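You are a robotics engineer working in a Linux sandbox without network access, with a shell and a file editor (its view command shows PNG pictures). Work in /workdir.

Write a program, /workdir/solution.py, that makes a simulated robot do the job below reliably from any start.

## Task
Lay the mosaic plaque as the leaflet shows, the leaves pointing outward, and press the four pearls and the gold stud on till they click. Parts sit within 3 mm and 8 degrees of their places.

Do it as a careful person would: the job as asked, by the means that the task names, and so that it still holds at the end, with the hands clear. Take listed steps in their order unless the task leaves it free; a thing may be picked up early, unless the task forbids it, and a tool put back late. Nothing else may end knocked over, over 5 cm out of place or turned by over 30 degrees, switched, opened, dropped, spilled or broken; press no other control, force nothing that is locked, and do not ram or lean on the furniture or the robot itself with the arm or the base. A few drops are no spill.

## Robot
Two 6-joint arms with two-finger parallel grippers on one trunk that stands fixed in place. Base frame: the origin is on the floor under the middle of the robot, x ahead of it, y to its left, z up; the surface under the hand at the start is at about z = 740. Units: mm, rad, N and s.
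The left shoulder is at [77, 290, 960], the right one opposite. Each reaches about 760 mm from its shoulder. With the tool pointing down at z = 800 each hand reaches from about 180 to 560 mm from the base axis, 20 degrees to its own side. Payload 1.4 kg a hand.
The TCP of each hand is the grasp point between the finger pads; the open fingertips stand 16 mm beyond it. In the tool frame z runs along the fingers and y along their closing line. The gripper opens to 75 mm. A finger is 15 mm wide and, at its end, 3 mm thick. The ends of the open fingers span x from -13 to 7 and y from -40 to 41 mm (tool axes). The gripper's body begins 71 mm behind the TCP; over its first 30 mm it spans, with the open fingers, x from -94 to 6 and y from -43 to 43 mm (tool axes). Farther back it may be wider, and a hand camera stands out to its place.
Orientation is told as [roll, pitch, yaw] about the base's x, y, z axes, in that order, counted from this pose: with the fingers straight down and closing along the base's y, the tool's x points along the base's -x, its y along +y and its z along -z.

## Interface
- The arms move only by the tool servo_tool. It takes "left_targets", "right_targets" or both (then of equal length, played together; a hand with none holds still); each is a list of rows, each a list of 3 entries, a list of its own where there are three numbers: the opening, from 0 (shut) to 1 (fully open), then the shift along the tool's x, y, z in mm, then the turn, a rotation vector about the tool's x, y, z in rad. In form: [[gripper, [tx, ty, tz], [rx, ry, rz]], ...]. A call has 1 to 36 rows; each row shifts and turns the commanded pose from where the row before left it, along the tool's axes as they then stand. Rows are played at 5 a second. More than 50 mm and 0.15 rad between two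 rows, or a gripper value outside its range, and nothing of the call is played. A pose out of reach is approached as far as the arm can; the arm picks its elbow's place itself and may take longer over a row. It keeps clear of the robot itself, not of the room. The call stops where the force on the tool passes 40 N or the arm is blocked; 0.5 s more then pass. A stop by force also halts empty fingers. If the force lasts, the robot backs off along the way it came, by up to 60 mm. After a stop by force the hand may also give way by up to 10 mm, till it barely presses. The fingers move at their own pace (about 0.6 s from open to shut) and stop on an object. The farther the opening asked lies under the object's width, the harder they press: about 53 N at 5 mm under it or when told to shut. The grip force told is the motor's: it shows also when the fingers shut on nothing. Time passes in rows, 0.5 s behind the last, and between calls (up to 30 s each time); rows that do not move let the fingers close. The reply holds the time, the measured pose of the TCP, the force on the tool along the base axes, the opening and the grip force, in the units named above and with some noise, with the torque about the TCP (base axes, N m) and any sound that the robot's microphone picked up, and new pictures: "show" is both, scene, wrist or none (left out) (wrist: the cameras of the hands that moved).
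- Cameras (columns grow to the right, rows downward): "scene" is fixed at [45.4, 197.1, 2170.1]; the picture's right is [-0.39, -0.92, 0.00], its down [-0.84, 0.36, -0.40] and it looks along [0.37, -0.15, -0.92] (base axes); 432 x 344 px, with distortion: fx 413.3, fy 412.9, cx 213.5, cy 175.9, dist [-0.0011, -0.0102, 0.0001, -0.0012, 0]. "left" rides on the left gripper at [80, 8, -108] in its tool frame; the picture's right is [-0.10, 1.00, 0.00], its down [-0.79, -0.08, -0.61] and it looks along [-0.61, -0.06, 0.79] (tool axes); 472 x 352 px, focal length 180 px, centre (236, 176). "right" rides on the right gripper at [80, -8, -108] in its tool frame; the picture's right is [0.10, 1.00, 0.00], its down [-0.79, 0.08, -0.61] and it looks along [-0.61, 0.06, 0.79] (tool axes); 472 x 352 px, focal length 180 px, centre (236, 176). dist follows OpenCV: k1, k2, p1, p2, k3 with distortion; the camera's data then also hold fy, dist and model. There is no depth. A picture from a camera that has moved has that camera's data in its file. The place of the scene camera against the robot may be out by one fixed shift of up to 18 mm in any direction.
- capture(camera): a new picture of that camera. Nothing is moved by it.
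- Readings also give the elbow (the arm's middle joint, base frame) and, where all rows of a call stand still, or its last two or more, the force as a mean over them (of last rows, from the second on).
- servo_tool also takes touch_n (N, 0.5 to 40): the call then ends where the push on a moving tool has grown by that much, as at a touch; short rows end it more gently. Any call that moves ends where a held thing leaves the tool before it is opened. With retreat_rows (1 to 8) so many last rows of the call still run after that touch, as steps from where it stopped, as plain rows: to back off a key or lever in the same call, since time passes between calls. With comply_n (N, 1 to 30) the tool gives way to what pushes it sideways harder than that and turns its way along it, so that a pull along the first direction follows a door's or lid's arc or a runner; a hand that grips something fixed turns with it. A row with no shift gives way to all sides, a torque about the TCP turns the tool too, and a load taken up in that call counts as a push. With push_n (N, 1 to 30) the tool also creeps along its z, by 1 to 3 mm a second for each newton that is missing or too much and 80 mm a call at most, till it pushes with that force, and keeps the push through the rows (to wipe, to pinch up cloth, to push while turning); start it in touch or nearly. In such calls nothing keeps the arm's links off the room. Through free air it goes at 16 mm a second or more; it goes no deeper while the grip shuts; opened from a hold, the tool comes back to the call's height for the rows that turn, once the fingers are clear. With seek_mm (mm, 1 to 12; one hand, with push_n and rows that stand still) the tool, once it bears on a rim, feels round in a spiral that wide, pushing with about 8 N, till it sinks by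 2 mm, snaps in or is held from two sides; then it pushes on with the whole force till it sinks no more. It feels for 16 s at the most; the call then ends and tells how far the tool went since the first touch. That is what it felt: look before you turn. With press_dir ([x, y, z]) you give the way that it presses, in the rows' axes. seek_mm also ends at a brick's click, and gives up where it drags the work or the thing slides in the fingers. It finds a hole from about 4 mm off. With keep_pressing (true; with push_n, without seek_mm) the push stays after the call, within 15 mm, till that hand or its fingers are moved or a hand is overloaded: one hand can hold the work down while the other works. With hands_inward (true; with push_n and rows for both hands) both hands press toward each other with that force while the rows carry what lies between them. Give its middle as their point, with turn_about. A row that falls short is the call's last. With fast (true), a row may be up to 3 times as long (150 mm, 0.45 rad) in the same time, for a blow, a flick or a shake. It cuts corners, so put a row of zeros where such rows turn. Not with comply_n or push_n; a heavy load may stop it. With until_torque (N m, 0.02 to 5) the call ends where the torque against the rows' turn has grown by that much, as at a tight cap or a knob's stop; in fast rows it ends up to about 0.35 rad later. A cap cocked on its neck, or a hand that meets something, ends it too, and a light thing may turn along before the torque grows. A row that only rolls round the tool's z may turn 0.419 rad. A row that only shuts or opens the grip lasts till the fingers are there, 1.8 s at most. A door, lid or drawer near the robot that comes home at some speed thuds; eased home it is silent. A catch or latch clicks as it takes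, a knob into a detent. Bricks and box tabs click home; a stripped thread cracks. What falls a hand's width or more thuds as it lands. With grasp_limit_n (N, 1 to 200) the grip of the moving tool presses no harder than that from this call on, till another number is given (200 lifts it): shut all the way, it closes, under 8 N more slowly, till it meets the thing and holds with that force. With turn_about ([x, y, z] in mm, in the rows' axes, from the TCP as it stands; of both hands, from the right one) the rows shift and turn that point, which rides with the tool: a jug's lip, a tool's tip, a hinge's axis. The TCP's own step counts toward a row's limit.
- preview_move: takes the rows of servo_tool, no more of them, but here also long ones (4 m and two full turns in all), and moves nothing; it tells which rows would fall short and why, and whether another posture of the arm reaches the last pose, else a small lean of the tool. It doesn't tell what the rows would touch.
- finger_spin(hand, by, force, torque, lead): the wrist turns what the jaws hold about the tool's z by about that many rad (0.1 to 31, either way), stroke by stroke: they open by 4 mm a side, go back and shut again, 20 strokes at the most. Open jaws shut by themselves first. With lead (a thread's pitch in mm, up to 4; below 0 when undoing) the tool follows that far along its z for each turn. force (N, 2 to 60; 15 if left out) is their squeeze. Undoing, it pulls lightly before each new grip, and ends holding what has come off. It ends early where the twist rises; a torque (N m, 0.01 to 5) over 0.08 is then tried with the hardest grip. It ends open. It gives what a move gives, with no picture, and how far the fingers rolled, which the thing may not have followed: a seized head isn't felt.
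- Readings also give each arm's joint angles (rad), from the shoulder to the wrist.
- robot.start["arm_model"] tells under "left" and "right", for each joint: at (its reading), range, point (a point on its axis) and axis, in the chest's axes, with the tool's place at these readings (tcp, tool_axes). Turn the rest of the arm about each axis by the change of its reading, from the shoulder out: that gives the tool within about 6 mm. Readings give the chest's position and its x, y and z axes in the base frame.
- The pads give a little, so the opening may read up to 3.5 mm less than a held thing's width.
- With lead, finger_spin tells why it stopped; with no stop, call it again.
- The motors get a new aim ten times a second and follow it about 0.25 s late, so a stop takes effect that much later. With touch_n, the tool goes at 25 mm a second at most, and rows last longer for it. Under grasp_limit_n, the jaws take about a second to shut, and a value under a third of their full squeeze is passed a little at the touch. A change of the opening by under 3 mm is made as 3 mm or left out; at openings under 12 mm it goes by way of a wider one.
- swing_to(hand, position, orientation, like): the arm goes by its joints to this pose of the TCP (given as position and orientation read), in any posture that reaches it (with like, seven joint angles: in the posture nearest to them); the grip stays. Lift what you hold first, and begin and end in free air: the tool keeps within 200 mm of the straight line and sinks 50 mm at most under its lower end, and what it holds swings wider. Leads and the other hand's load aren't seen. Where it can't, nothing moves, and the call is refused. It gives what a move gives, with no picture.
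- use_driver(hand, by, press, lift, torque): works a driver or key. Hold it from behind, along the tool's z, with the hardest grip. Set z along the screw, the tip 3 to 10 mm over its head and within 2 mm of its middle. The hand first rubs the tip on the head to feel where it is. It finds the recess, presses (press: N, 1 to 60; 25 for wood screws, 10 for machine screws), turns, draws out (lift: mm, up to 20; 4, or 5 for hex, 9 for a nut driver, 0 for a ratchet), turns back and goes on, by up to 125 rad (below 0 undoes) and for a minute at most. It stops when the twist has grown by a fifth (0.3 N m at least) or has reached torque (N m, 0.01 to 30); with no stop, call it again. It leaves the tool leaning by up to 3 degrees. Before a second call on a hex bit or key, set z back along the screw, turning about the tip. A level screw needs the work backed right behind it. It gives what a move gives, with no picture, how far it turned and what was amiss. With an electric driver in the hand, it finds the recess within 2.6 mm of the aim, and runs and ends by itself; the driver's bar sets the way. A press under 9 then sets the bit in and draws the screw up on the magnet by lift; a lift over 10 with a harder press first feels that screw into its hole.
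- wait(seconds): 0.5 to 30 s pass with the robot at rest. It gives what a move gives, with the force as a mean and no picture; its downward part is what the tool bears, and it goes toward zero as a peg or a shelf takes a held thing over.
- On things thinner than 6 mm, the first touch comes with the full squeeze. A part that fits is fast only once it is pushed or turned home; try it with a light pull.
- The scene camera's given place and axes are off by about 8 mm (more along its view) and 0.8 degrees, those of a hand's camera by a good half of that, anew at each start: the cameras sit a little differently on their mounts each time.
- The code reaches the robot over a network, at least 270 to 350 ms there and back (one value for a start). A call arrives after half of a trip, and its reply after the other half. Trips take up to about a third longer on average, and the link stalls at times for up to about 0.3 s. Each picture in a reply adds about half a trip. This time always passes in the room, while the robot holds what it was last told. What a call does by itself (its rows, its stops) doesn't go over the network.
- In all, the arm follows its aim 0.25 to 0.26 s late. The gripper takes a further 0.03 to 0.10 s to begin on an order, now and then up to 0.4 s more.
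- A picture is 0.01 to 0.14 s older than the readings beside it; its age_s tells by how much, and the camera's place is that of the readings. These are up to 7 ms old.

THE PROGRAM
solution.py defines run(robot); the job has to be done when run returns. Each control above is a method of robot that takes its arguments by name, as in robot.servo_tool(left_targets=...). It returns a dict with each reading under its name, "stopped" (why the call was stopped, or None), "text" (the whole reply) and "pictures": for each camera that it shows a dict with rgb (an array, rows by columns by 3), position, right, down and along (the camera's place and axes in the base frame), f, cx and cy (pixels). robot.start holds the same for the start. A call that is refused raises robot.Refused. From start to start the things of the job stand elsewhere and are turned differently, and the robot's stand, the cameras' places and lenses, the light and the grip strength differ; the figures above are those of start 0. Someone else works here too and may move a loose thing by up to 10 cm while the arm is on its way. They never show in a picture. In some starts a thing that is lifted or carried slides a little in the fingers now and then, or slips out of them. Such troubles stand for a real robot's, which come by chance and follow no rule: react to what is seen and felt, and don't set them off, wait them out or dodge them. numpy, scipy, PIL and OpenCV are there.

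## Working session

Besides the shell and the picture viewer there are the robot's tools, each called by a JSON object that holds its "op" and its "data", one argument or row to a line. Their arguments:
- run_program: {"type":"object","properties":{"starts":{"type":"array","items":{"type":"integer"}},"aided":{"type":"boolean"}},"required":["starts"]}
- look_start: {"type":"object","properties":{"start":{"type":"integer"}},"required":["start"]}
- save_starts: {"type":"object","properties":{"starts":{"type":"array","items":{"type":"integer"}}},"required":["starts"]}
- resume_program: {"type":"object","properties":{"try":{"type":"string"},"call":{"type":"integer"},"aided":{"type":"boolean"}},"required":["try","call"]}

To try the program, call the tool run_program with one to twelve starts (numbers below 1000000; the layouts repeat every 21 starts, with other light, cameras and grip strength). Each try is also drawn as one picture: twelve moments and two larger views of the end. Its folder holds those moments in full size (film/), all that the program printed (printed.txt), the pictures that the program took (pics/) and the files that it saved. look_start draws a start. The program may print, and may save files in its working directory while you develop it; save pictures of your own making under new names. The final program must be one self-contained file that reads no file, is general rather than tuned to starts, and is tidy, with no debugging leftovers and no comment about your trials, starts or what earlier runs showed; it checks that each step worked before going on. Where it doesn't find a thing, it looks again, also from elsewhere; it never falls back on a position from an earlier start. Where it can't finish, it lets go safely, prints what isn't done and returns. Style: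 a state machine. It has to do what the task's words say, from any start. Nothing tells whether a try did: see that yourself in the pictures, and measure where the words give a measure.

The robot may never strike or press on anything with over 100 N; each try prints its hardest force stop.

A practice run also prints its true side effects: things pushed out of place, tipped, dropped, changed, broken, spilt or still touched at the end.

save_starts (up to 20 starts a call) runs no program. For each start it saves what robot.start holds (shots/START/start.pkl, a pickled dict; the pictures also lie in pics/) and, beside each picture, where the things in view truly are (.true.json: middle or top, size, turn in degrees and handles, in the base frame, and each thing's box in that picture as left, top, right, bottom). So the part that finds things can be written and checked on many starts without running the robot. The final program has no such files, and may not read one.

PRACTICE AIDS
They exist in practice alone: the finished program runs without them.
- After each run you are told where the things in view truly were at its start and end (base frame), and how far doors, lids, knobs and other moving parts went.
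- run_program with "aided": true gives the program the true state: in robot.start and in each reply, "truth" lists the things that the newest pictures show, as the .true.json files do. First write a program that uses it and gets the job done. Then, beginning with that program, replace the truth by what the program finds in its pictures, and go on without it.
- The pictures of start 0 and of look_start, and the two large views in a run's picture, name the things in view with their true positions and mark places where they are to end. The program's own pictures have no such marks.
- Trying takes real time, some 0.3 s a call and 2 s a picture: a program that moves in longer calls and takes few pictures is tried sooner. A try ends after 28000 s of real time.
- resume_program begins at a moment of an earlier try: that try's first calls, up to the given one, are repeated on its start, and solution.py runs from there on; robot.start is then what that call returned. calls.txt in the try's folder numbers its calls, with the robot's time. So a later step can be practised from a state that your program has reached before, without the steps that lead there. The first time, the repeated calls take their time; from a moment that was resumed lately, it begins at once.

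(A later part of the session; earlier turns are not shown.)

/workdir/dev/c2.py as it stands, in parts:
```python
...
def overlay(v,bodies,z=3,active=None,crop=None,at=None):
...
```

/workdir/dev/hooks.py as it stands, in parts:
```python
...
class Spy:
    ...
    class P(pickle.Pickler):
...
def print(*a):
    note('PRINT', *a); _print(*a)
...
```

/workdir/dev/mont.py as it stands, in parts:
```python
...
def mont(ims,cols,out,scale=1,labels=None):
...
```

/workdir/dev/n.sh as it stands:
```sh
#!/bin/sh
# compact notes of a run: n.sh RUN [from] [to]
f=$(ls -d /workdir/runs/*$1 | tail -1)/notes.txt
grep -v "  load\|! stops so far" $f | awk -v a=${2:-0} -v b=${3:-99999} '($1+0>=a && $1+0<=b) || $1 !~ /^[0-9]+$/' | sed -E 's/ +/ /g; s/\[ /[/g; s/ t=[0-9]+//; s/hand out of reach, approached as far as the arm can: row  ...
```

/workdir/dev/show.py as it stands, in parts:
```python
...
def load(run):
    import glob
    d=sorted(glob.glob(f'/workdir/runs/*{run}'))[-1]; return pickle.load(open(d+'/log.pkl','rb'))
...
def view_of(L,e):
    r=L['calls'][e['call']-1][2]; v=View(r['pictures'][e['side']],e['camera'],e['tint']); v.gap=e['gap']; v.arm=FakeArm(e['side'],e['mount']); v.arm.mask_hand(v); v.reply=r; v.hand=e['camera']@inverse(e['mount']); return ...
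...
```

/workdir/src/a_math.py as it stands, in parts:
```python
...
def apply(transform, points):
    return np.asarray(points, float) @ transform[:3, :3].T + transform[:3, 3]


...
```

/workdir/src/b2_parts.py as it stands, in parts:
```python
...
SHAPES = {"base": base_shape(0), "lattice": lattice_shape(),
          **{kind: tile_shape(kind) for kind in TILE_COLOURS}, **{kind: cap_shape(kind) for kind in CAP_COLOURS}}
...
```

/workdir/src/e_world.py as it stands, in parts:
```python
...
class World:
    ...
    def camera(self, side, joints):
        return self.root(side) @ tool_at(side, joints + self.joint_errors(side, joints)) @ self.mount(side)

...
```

{"op": "run_program", "data": {
  "starts": [21,22,37,28,30,33]
}}

```text
start 21: the program ran to its end; ended at 1272 s after 254 calls; force stops 0; side effects: none; picture: runs/023_start21/film.png
truly, at the start (base frame, mm): plaque base middle [494.0, 46.0, 755.0], turned -89.0 degrees; mosaic lattice middle [595.0, 290.0, 762.0], turned -90.0 degrees; daisy tile middle [419.0, -119.0, 754.0], turned 130.0 degrees; daisy tile middle [461.0, -283.0, 756.0], turned 0.0 degrees; daisy tile middle [704.0, -292.0, 753.0], turned 47.0 degrees; daisy tile middle [593.0, -151.0, 756.0], turned -7.0 degrees; leaf tile middle [286.0, -273.0, 748.0], turned 44.0 degrees; leaf tile middle [527.0, -349.0, 756.0], turned -92.0 degrees; leaf tile middle [593.0, -283.0, 756.0], turned -85.0 degrees; leaf tile middle [659.0, -217.0, 756.0], turned -95.0 degrees; clover tile middle [461.0, -217.0, 756.0], turned -84.0 degrees; clover tile middle [403.0, -364.0, 748.0], turned -62.0 degrees; clover tile middle [693.0, -106.0, 753.0], turned 46.0 degrees; clover tile middle [664.0, -390.0, 755.0], turned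 114.0 degrees; pegged tile middle [527.0, -283.0, 760.0], turned -91.0 degrees; corner pearl middle [478.0, 376.0, 755.0], turned 25.0 degrees
truly, at the end (base frame, mm): plaque base middle [494.0, 46.0, 755.0], turned -89.0 degrees; mosaic lattice middle [493.0, 46.0, 760.0], turned -89.0 degrees; daisy tile middle [464.0, 75.0, 766.0], turned 91.0 degrees; daisy tile middle [465.0, 16.0, 766.0], turned 1.0 degrees; daisy tile middle [523.0, 76.0, 766.0], turned -179.0 degrees; daisy tile middle [524.0, 17.0, 766.0], turned 1.0 degrees; leaf tile middle [434.0, 45.0, 766.0], turned 91.0 degrees; leaf tile middle [495.0, -13.0, 766.0], turned -179.0 degrees; leaf tile middle [553.0, 47.0, 766.0], turned -89.0 degrees; leaf tile middle [493.0, 105.0, 766.0], turned 1.0 degrees; clover tile middle [435.0, -14.0, 766.0], turned -89.0 degrees; clover tile middle [554.0, -12.0, 766.0], turned 1.0 degrees; clover tile middle [433.0, 105.0, 766.0], turned 91.0 degrees; clover tile middle [552.0, 106.0, 766.0], turned -179.0 degrees; pegged tile middle [494.0, 46.0, 770.0], turned -89.0 degrees; corner pearl middle [413.0, -37.0, 771.0], turned -27.0 degrees
grasp: the fingers do not get down beside the pearl
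approach: the pearl is not where it was
approach: the pearl is not where it was
approach: the daisy is not where it was
approach: the daisy is not where it was
grasp: the clover has gone out of sight
The plaque is laid.
calls 254 views 190 cpu 114

start 22: the program ran to its end; ended at 1340 s after 275 calls; force stops 0; side effects: none; picture: runs/023_start22/film.png
truly, at the start (base frame, mm): plaque base middle [507.0, 74.0, 755.0], turned -93.0 degrees; mosaic lattice middle [593.0, 345.0, 762.0], turned -83.0 degrees; daisy tile middle [527.0, -167.0, 756.0], turned 7.0 degrees; daisy tile middle [415.0, -307.0, 753.0], turned 145.0 degrees; daisy tile middle [673.0, -270.0, 756.0], turned -114.0 degrees; daisy tile middle [593.0, -101.0, 756.0], turned -7.0 degrees; leaf tile middle [363.0, -144.0, 748.0], turned 61.0 degrees; leaf tile middle [527.0, -299.0, 756.0], turned -92.0 degrees; leaf tile middle [593.0, -233.0, 756.0], turned -85.0 degrees; leaf tile middle [669.0, -126.0, 756.0], turned -109.0 degrees; clover tile middle [461.0, -167.0, 756.0], turned -84.0 degrees; clover tile middle [350.0, -229.0, 748.0], turned 16.0 degrees; clover tile middle [527.0, -101.0, 756.0], turned -84.0 degrees; clover tile middle [593.0, -167.0, 756.0], turned 180.0 degrees; pegged tile middle [527.0, -233.0, 760.0], turned -91.0 degrees; corner pearl middle [447.0, 405.0, 755.0], turned -173.0 degrees
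truly, at the end (base frame, mm): plaque base middle [507.0, 74.0, 755.0], turned -93.0 degrees; mosaic lattice middle [507.0, 74.0, 760.0], turned -93.0 degrees; daisy tile middle [475.0, 46.0, 766.0], turned -3.0 degrees; daisy tile middle [538.0, 102.0, 766.0], turned 87.0 degrees; daisy tile middle [479.0, 105.0, 766.0], turned -3.0 degrees; daisy tile middle [535.0, 42.0, 766.0], turned -3.0 degrees; leaf tile middle [503.0, 15.0, 766.0], turned 177.0 degrees; leaf tile middle [566.0, 70.0, 766.0], turned -93.0 degrees; leaf tile middle [511.0, 134.0, 766.0], turned -3.0 degrees; leaf tile middle [447.0, 77.0, 766.0], turned 87.0 degrees; clover tile middle [452.0, 137.0, 766.0], turned -93.0 degrees; clover tile middle [570.0, 129.0, 766.0], turned -3.0 degrees; clover tile middle [445.0, 19.0, 766.0], turned -94.0 degrees; clover tile middle [563.0, 11.0, 766.0], turned 176.0 degrees; pegged tile middle [507.0, 74.0, 770.0], turned -93.0 degrees; corner pearl middle [584.0, -13.0, 771.0], turned 139.0 degrees
insert: the right arm does not reach far enough
grasp: the fingers do not get down beside the stud
choose: no grasp for the stud
choose: no grasp for the stud
choose: no grasp for the stud
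choose: no grasp for the stud
choose: no grasp for the stud
choose: no grasp for the stud
choose: no grasp for the stud
choose: no grasp for the stud
choose: no grasp for the stud
choose: no grasp for the stud
choose: no grasp for the stud
choose: no grasp for the stud
choose: no grasp for the stud
grasp: the stud has gone out of sight
choose: no grasp for the stud
Not laid: stud
calls 275 views 200 cpu 143

start 37: the program ran to its end; ended at 2094 s after 422 calls; force stops 0; side effects: none; picture: runs/023_start37/film.png
truly, at the start (base frame, mm): plaque base middle [409.0, 102.0, 755.0], turned 180.0 degrees; mosaic lattice middle [595.0, 340.0, 762.0], turned -90.0 degrees; daisy tile middle [527.0, -167.0, 756.0], turned 7.0 degrees; daisy tile middle [701.0, -233.0, 754.0], turned -83.0 degrees; daisy tile middle [451.0, -309.0, 756.0], turned -7.0 degrees; daisy tile middle [675.0, -342.0, 754.0], turned 141.0 degrees; leaf tile middle [327.0, -80.0, 748.0], turned 112.0 degrees; leaf tile middle [527.0, -299.0, 756.0], turned -92.0 degrees; leaf tile middle [626.0, -248.0, 756.0], turned 168.0 degrees; leaf tile middle [659.0, -167.0, 756.0], turned -95.0 degrees; clover tile middle [461.0, -167.0, 756.0], turned -84.0 degrees; clover tile middle [391.0, -217.0, 748.0], turned 92.0 degrees; clover tile middle [566.0, -98.0, 756.0], turned -98.0 degrees; clover tile middle [593.0, -167.0, 756.0], turned 180.0 degrees; pegged tile middle [527.0, -233.0, 760.0], turned -91.0 degrees; corner pearl middle [458.0, 418.0, 755.0], turned 180.0 degrees
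truly, at the end (base frame, mm): plaque base middle [409.0, 102.0, 755.0], turned 180.0 degrees; mosaic lattice middle [409.0, 102.0, 760.0], turned 180.0 degrees; daisy tile middle [439.0, 72.0, 766.0], turned 0.0 degrees; daisy tile middle [380.0, 132.0, 766.0], turned 0.0 degrees; daisy tile middle [380.0, 72.0, 766.0], turned 0.0 degrees; daisy tile middle [439.0, 132.0, 766.0], turned 180.0 degrees; leaf tile middle [409.0, 42.0, 766.0], turned 180.0 degrees; leaf tile middle [469.0, 102.0, 766.0], turned -90.0 degrees; leaf tile middle [350.0, 102.0, 766.0], turned 90.0 degrees; leaf tile middle [409.0, 161.0, 766.0], turned 0.0 degrees; clover tile middle [350.0, 43.0, 766.0], turned -90.0 degrees; clover tile middle [469.0, 161.0, 766.0], turned 90.0 degrees; clover tile middle [469.0, 42.0, 766.0], turned -90.0 degrees; clover tile middle [350.0, 161.0, 766.0], turned 180.0 degrees; pegged tile middle [409.0, 102.0, 770.0], turned -90.0 degrees; corner pearl middle [327.0, 20.0, 771.0], turned 119.0 degrees
insert: the pearl does not go in
press: the pearl did not click on
insert: the pearl does not go in
approach: the pearl is not where it was
approach: the pearl is not where it was
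approach: the pearl is not where it was
approach: the pearl is not where it was
approach: the pearl is not where it was
approach: the pearl is not where it was
approach: the pearl is not where it was
approach: the pearl is not where it was
approach: the pearl is not where it was
approach: the pearl is not where it was
approach: the pearl is not where it was
approach: the pearl is not where it was
approach: the pearl is not where it was
approach: the pearl is not where it was
inspect: a daisy tile does not sit in its cell
The plaque is laid.
calls 422 views 279 cpu 170

start 28: the program ran to its end; ended at 1292 s after 272 calls; force stops 0; side effects: none; picture: runs/023_start28/film.png
truly, at the start (base frame, mm): plaque base middle [394.0, 47.0, 755.0], turned -3.0 degrees; mosaic lattice middle [597.0, 287.0, 762.0], turned -89.0 degrees; daisy tile middle [527.0, -217.0, 756.0], turned 7.0 degrees; daisy tile middle [386.0, -312.0, 748.0], turned 112.0 degrees; daisy tile middle [593.0, -349.0, 756.0], turned 8.0 degrees; daisy tile middle [625.0, -143.0, 756.0], turned 87.0 degrees; leaf tile middle [317.0, -124.0, 748.0], turned 51.0 degrees; leaf tile middle [681.0, -295.0, 756.0], turned -105.0 degrees; leaf tile middle [593.0, -283.0, 756.0], turned -85.0 degrees; leaf tile middle [692.0, -216.0, 756.0], turned -71.0 degrees; clover tile middle [344.0, -237.0, 748.0], turned 170.0 degrees; clover tile middle [501.0, -358.0, 756.0], turned -122.0 degrees; clover tile middle [527.0, -151.0, 756.0], turned -84.0 degrees; clover tile middle [593.0, -217.0, 756.0], turned 180.0 degrees; pegged tile middle [527.0, -283.0, 760.0], turned -91.0 degrees; corner pearl middle [473.0, 375.0, 755.0], turned -106.0 degrees
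truly, at the end (base frame, mm): plaque base middle [394.0, 47.0, 755.0], turned -3.0 degrees; mosaic lattice middle [393.0, 47.0, 760.0], turned -93.0 degrees; daisy tile middle [422.0, 16.0, 766.0], turned -3.0 degrees; daisy tile middle [363.0, 19.0, 766.0], turned 177.0 degrees; daisy tile middle [425.0, 75.0, 766.0], turned 87.0 degrees; daisy tile middle [365.0, 78.0, 766.0], turned 87.0 degrees; leaf tile middle [396.0, 106.0, 766.0], turned -3.0 degrees; leaf tile middle [391.0, -12.0, 766.0], turned 177.0 degrees; leaf tile middle [453.0, 44.0, 766.0], turned -93.0 degrees; leaf tile middle [334.0, 50.0, 766.0], turned 87.0 degrees; clover tile middle [331.0, -10.0, 766.0], turned 178.0 degrees; clover tile middle [450.0, -15.0, 766.0], turned -93.0 degrees; clover tile middle [456.0, 104.0, 766.0], turned -93.0 degrees; clover tile middle [337.0, 109.0, 766.0], turned 177.0 degrees; pegged tile middle [394.0, 47.0, 770.0], turned -3.0 degrees; corner pearl middle [472.0, -38.0, 771.0], turned -146.0 degrees
insert: the daisy does not go in
choose: no grasp for the stud
grasp: the right arm does not reach [ 683. -119.  771.]
choose: no grasp for the stud
grasp: the right arm does not reach [ 683. -119.  771.]
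choose: no grasp for the stud
choose: no grasp for the stud
grasp: the right arm does not reach [ 684. -118.  768.]
grasp: the right arm does not reach [ 684. -118.  768.]
choose: no grasp for the stud
choose: no grasp for the stud
choose: no grasp for the stud
choose: no grasp for the stud
choose: no grasp for the stud
grasp: the right arm does not reach [ 685. -121.  771.]
choose: no grasp for the stud
choose: no grasp for the stud
Not laid: stud
calls 272 views 191 cpu 106

start 30: the program ran to its end; ended at 1013 s after 199 calls; force stops 0; side effects: none; picture: runs/023_start30/film.png
truly, at the start (base frame, mm): plaque base middle [440.0, 33.0, 755.0], turned 178.0 degrees; mosaic lattice middle [587.0, 287.0, 762.0], turned -91.0 degrees; daisy tile middle [536.0, -218.0, 756.0], turned 8.0 degrees; daisy tile middle [472.0, -286.0, 756.0], turned 2.0 degrees; daisy tile middle [595.0, -370.0, 756.0], turned 174.0 degrees; daisy tile middle [607.0, -128.0, 756.0], turned 74.0 degrees; leaf tile middle [352.0, -150.0, 748.0], turned -48.0 degrees; leaf tile middle [677.0, -313.0, 756.0], turned 35.0 degrees; leaf tile middle [386.0, -273.0, 748.0], turned 133.0 degrees; leaf tile middle [668.0, -215.0, 756.0], turned -94.0 degrees; clover tile middle [470.0, -220.0, 756.0], turned -83.0 degrees; clover tile middle [513.0, -363.0, 756.0], turned 52.0 degrees; clover tile middle [535.0, -152.0, 756.0], turned -82.0 degrees; clover tile middle [602.0, -217.0, 756.0], turned -179.0 degrees; pegged tile middle [396.0, -356.0, 752.0], turned -176.0 degrees; corner pearl middle [451.0, 366.0, 755.0], turned 179.0 degrees
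truly, at the end (base frame, mm): plaque base middle [440.0, 33.0, 755.0], turned 178.0 degrees; mosaic lattice middle [440.0, 32.0, 760.0], turned -92.0 degrees; daisy tile middle [468.0, 2.0, 766.0], turned -2.0 degrees; daisy tile middle [409.0, 4.0, 766.0], turned -2.0 degrees; daisy tile middle [471.0, 61.0, 766.0], turned 178.0 degrees; daisy tile middle [411.0, 63.0, 766.0], turned 88.0 degrees; leaf tile middle [442.0, 92.0, 766.0], turned -2.0 degrees; leaf tile middle [381.0, 35.0, 766.0], turned 88.0 degrees; leaf tile middle [438.0, -27.0, 766.0], turned 178.0 degrees; leaf tile middle [499.0, 30.0, 766.0], turned -92.0 degrees; clover tile middle [383.0, 94.0, 766.0], turned -92.0 degrees; clover tile middle [497.0, -29.0, 766.0], turned 88.0 degrees; clover tile middle [378.0, -25.0, 766.0], turned -92.0 degrees; clover tile middle [501.0, 90.0, 766.0], turned 178.0 degrees; pegged tile middle [439.0, 32.0, 770.0], turned -92.0 degrees; corner pearl middle [355.0, -46.0, 771.0], turned 118.0 degrees
insert: the left arm does not reach [520. -51. 795.]
The plaque is laid.
calls 199 views 153 cpu 93

start 33: the program ran to its end; ended at 1086 s after 219 calls; force stops 0; side effects: none; picture: runs/023_start33/film.png
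truly, at the start (base frame, mm): plaque base middle [493.0, 79.0, 755.0], turned -79.0 degrees; mosaic lattice middle [595.0, 340.0, 762.0], turned -90.0 degrees; daisy tile middle [527.0, -167.0, 756.0], turned 7.0 degrees; daisy tile middle [461.0, -233.0, 756.0], turned 0.0 degrees; daisy tile middle [593.0, -299.0, 756.0], turned 8.0 degrees; daisy tile middle [593.0, -101.0, 756.0], turned -7.0 degrees; leaf tile middle [461.0, -101.0, 756.0], turned -178.0 degrees; leaf tile middle [527.0, -299.0, 756.0], turned -92.0 degrees; leaf tile middle [593.0, -233.0, 756.0], turned -85.0 degrees; leaf tile middle [659.0, -167.0, 756.0], turned -95.0 degrees; clover tile middle [346.0, -143.0, 748.0], turned -42.0 degrees; clover tile middle [461.0, -299.0, 756.0], turned -179.0 degrees; clover tile middle [527.0, -101.0, 756.0], turned -84.0 degrees; clover tile middle [593.0, -167.0, 756.0], turned 180.0 degrees; pegged tile middle [669.0, -294.0, 760.0], turned -140.0 degrees; corner pearl middle [476.0, 405.0, 755.0], turned 154.0 degrees
truly, at the end (base frame, mm): plaque base middle [493.0, 79.0, 755.0], turned -79.0 degrees; mosaic lattice middle [493.0, 79.0, 760.0], turned -169.0 degrees; daisy tile middle [469.0, 44.0, 766.0], turned 11.0 degrees; daisy tile middle [458.0, 102.0, 766.0], turned 11.0 degrees; daisy tile middle [516.0, 114.0, 766.0], turned 11.0 degrees; daisy tile middle [528.0, 55.0, 766.0], turned 11.0 degrees; leaf tile middle [435.0, 67.0, 766.0], turned 101.0 degrees; leaf tile middle [551.0, 90.0, 766.0], turned -79.0 degrees; leaf tile middle [482.0, 137.0, 766.0], turned 11.0 degrees; leaf tile middle [504.0, 20.0, 766.0], turned -169.0 degrees; clover tile middle [540.0, 149.0, 766.0], turned 11.0 degrees; clover tile middle [446.0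, 9.0, 766.0], turned -79.0 degrees; clover tile middle [423.0, 126.0, 766.0], turned -79.0 degrees; clover tile middle [562.0, 32.0, 766.0], turned -169.0 degrees; pegged tile middle [493.0, 79.0, 770.0], turned -79.0 degrees; corner pearl middle [428.0, -17.0, 771.0], turned 148.0 degrees
choose: no grasp for the stud
choose: no grasp for the stud
choose: no grasp for the stud
choose: no grasp for the stud
choose: no grasp for the stud
choose: no grasp for the stud
choose: no grasp for the stud
choose: no grasp for the stud
choose: no grasp for the stud
choose: no grasp for the stud
choose: no grasp for the stud
choose: no grasp for the stud
choose: no grasp for the stud
choose: no grasp for the stud
choose: no grasp for the stud
choose: no grasp for the stud
Not laid: stud
calls 219 views 156 cpu 100
```

```bash
cd /workdir/dev && cat > t53.py <<'E'
from show import *
ims=[];lab=[]
for run in ('023_start22','023_start28','023_start33','023_start21','023_start30','023_start37'):
    L=load(run); n=0
    V=[e for e in L['views'] if any(k=='stud' and f for k,P,f in e['parts'])]
    V.sort(key=lambda e:np.linalg.norm([P for k,P,f in e['parts'] if k=='stud'][0][:3,3]-e['camera'][:3,3]))
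    for e in V[:4]:
        v=view_of(L,e); P=[P for k,P,f in e['parts'] if k=='stud'][0]; d=np.linalg.norm(P[:3,3]-v.camera[:3,3])
        ims.append(overlay(v,[(SHAPES['stud'],P,1)],d/36,crop=250,at=apply(P,[0,0,7]))); lab.append('%s %d'%(run[-2:],e['call']))
        print(run[-2:],e['call'],apply(P,[0,0,7.6]).round(),P[:3,2].round(2),end=' | ')
    print()
mont(ims,8,'v/a.png',.75,lab)
E
python3 t53.py | sed -E 's/ +/ /g'
```

```text
22 233 [669. -30. 746.] [ 0.08 -0.86 -0.51] | 22 232 [669. -30. 746.] [ 0.07 -0.86 -0.51] | 22 231 [668. -31. 746.] [ 0.05 -0.87 -0.49] | 22 269 [662. -28. 751.] [-0.06 -0.9 -0.43] | 
28 232 [ 689. -116. 755.] [-0. -0. 1.] | 28 238 [ 689. -117. 755.] [-0. -0. 1.] | 28 234 [ 689. -116. 755.] [-0. -0. 1.] | 28 240 [ 689. -117. 755.] [ 0. -0. 1.] | 
33 196 [660. -41. 748.] [-0. -0. 1.] | 33 205 [666. -37. 748.] [-0.01 -0.04 1. ] | 33 198 [666. -41. 747.] [-0.03 0.01 1. ] | 33 139 [663. -41. 750.] [-0. 0.01 1. ] | 
21 162 [ 507. -227. 756.] [-0. 0. 1.] | 21 161 [ 507. -227. 756.] [0. 0. 1.] | 21 163 [ 507. -227. 756.] [-0. 0. 1.] | 21 236 [ 507. -227. 756.] [-0. 0. 1.] | 
30 191 [ 689. -153. 756.] [ 0. -0. 1.] | 30 190 [ 689. -153. 756.] [ 0. -0. 1.] | 30 128 [ 688. -153. 756.] [ 0. -0. 1.] | 30 129 [ 688. -153. 756.] [ 0. -0. 1.] | 
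37 413 [626. -77. 755.] [ 0. -0. 1.] | 37 331 [626. -77. 755.] [ 0. -0. 1.] | 37 332 [626. -77. 755.] [ 0. -0. 1.] | 37 412 [626. -77. 755.] [ 0. -0. 1.] | 
```

View /workdir/v/a.png

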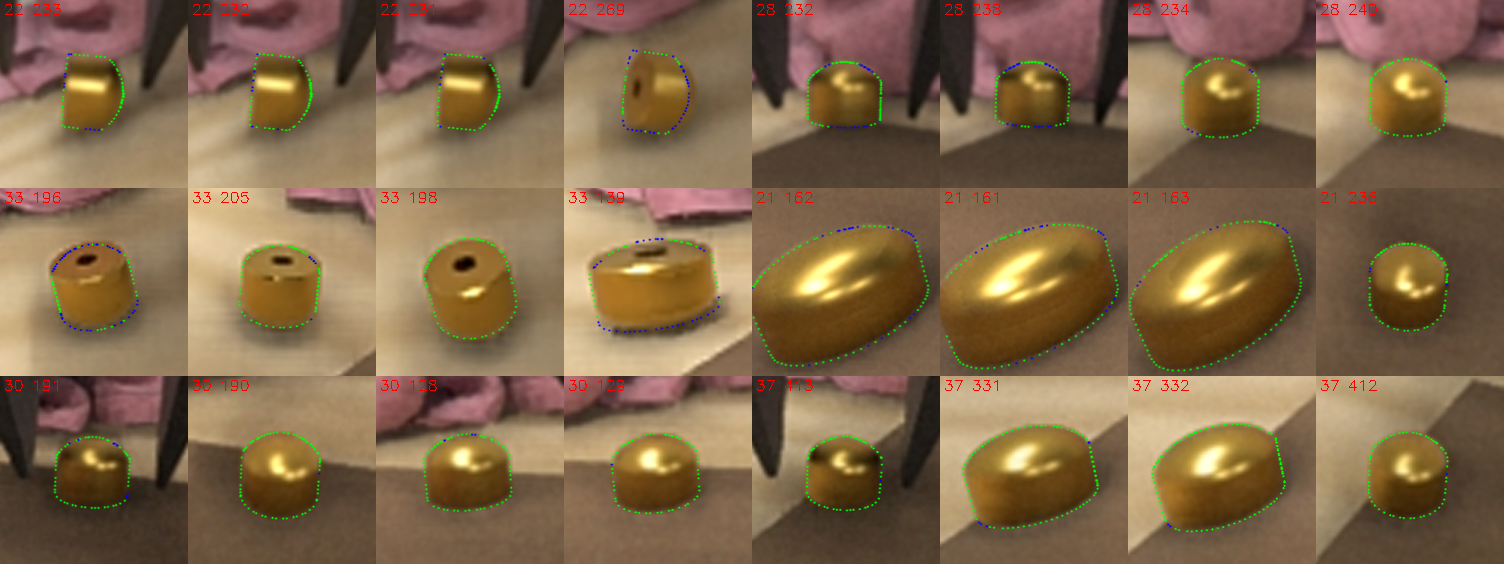

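```bash
cd /workdir && W=520 dev/n.sh 023_start37 40 135 | sed -E 's/PRINT //' | head -20; echo; W=600 dev/n.sh 023_start37 | grep -a "inspec"; cd dev; python3 - <<'E'
import re,glob,collections
c=collections.defaultdict(list)
for f in sorted(glob.glob('/workdir/runs/02[13]_*/notes.txt')):
    kind=None;cur=[]
    for l in open(f):
        w=l.split()
        if len(w)>4 and w[1]=='>':
            if cur: c[kind].append(len(cur)); cur=[]
            kind=w[4]
        if len(w)>2 and w[1]=='lower': cur.append(l)
for k,v in c.items(): print(k,sorted(collections.Counter(v).items()))
E
```

```text
 {41 lower 0 [0.7 0.1 1.5 -0.1]} press<41 {43 ! heard: snap} releas<44
45 pearl: approa<45 grasp<46 carry<48 insert<49 {51 lower 0 [-0.6 0.8 4.9 -0.1]} {54 lower 1 [-2.2 0.3 5.2 0.7]} {58 lower 2 [-1.5 -0.5 5.6 -0.8]} {61 lower 3 [-0.2 -0.6 5.3 -0. ]} {65 lower 4 [-2.5 -0.6 5.3 -0.2]} {66 insert: the pearl does not go in} recove<66 carry<68 set_do<68
71 pearl: find_d<71
73 pearl: approa<74 grasp<75 carry<77 insert<78 {80 lower 0 [0.6 -0.2 1.3 -0.1]} press<80 {81 ! heard: snap} releas<82
83 pearl: approa<83 grasp<84 carry<86 insert<87 {89 lower 0 [0.1 0. 7.6 -0. ]} {92 lower 1 [-0.7 0. 3.7 0.8]} press<93 {98 press: the pearl did not click on} recove<98 carry<100 insert<101 {103 lower 0 [0.1 0.4 12.8 -0.3]} {107 lower 1 [-0.3 -1.4 13.8 0.7]} {111 lower 2 [-0.6 -1.6 14.1 -1. ]} {115 lower 3 [-1. -1.2 14.3 0. ]} {119 lower 4 [-1.4 -1. 14.3 -0.3]} {120 PRINT insert: the pearl does not go in} recove<120 carry<122 set_do<122
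125 pearl: find_d<125
126 pearl: approa>126
127 pearl: approa>127 grasp>128 carry>130 insert>131 {133 lower 0 [1. -0.3 1.9 0. ]} press>133 {135 ! heard: snap}


396 clover: inspec<396 {397 sits pe 1 86/83 z-0.8 t1} {397 sits da 0 70/69 z3.9 t2} {397 sits da 1 80/78 z1.6 t1} {397 sits da 1 78/81 z1.3 t1} {397 sits da 1 81/82 z1.4 t1} {397 sits le 1 85/78 z1.7 t3} {397 sits le 1 83/82 z1.2 t1} {397 sits le 1 88/87 z-0.5 t1} {397 sits le 1 89/89 z-0.3 t2} {397 sits cl 1 89/81 z0.5 t1} {397 sits cl 1 94/90 z-1.8 t0} {397 sits cl 1 94/93 z-1.9 t0} {398 sits da 0 77/75 z4.6 t0} {398 sits cl 1 93/91 z-1.3 t1} {399 sits da -1 78/68 z5.2 t1} {399 PRINT inspect: a daisy tile does not sit in its cell} recove<399
407 daisy: inspec<407 {408 sits pe 1 88/88 z-0.9 t1} {408 sits da 0 79/62 z2.8 t1} {408 sits da 0 78/82 z3.3 t1} {408 sits da 1 73/82 z2.8 t1} {408 sits da 1 85/89 z1.3 t2} {408 sits le 1 87/85 z0.5 t2} {408 sits le 1 82/80 z0.5 t2} {408 sits le 1 81/84 z1.9 t1} {408 sits le 1 91/90 z0.1 t2} {408 sits cl 1 82/82 z0.1 t2} {408 sits cl 1 91/90 z-1.7 t0} {408 sits cl 1 94/91 z-1.7 t1} {409 sits da 0 84/81 z4.5 t0} {409 sits da 1 81/78 z2.6 t1} {409 sits cl 1 92/93 z-1.0 t1} {410 sits da 1 81/74 z2.7 t1}
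lattice [(1, 8)]
pearl [(1, 29), (2, 2), (3, 1), (4, 1), (5, 3)]
pegged [(1, 6), (2, 1)]
daisy [(1, 28), (3, 1), (4, 1), (5, 1)]
leaf [(1, 18), (2, 7), (3, 1), (4, 2)]
clover [(1, 24), (2, 1), (3, 3)]
stud [(1, 3), (4, 1)]
```

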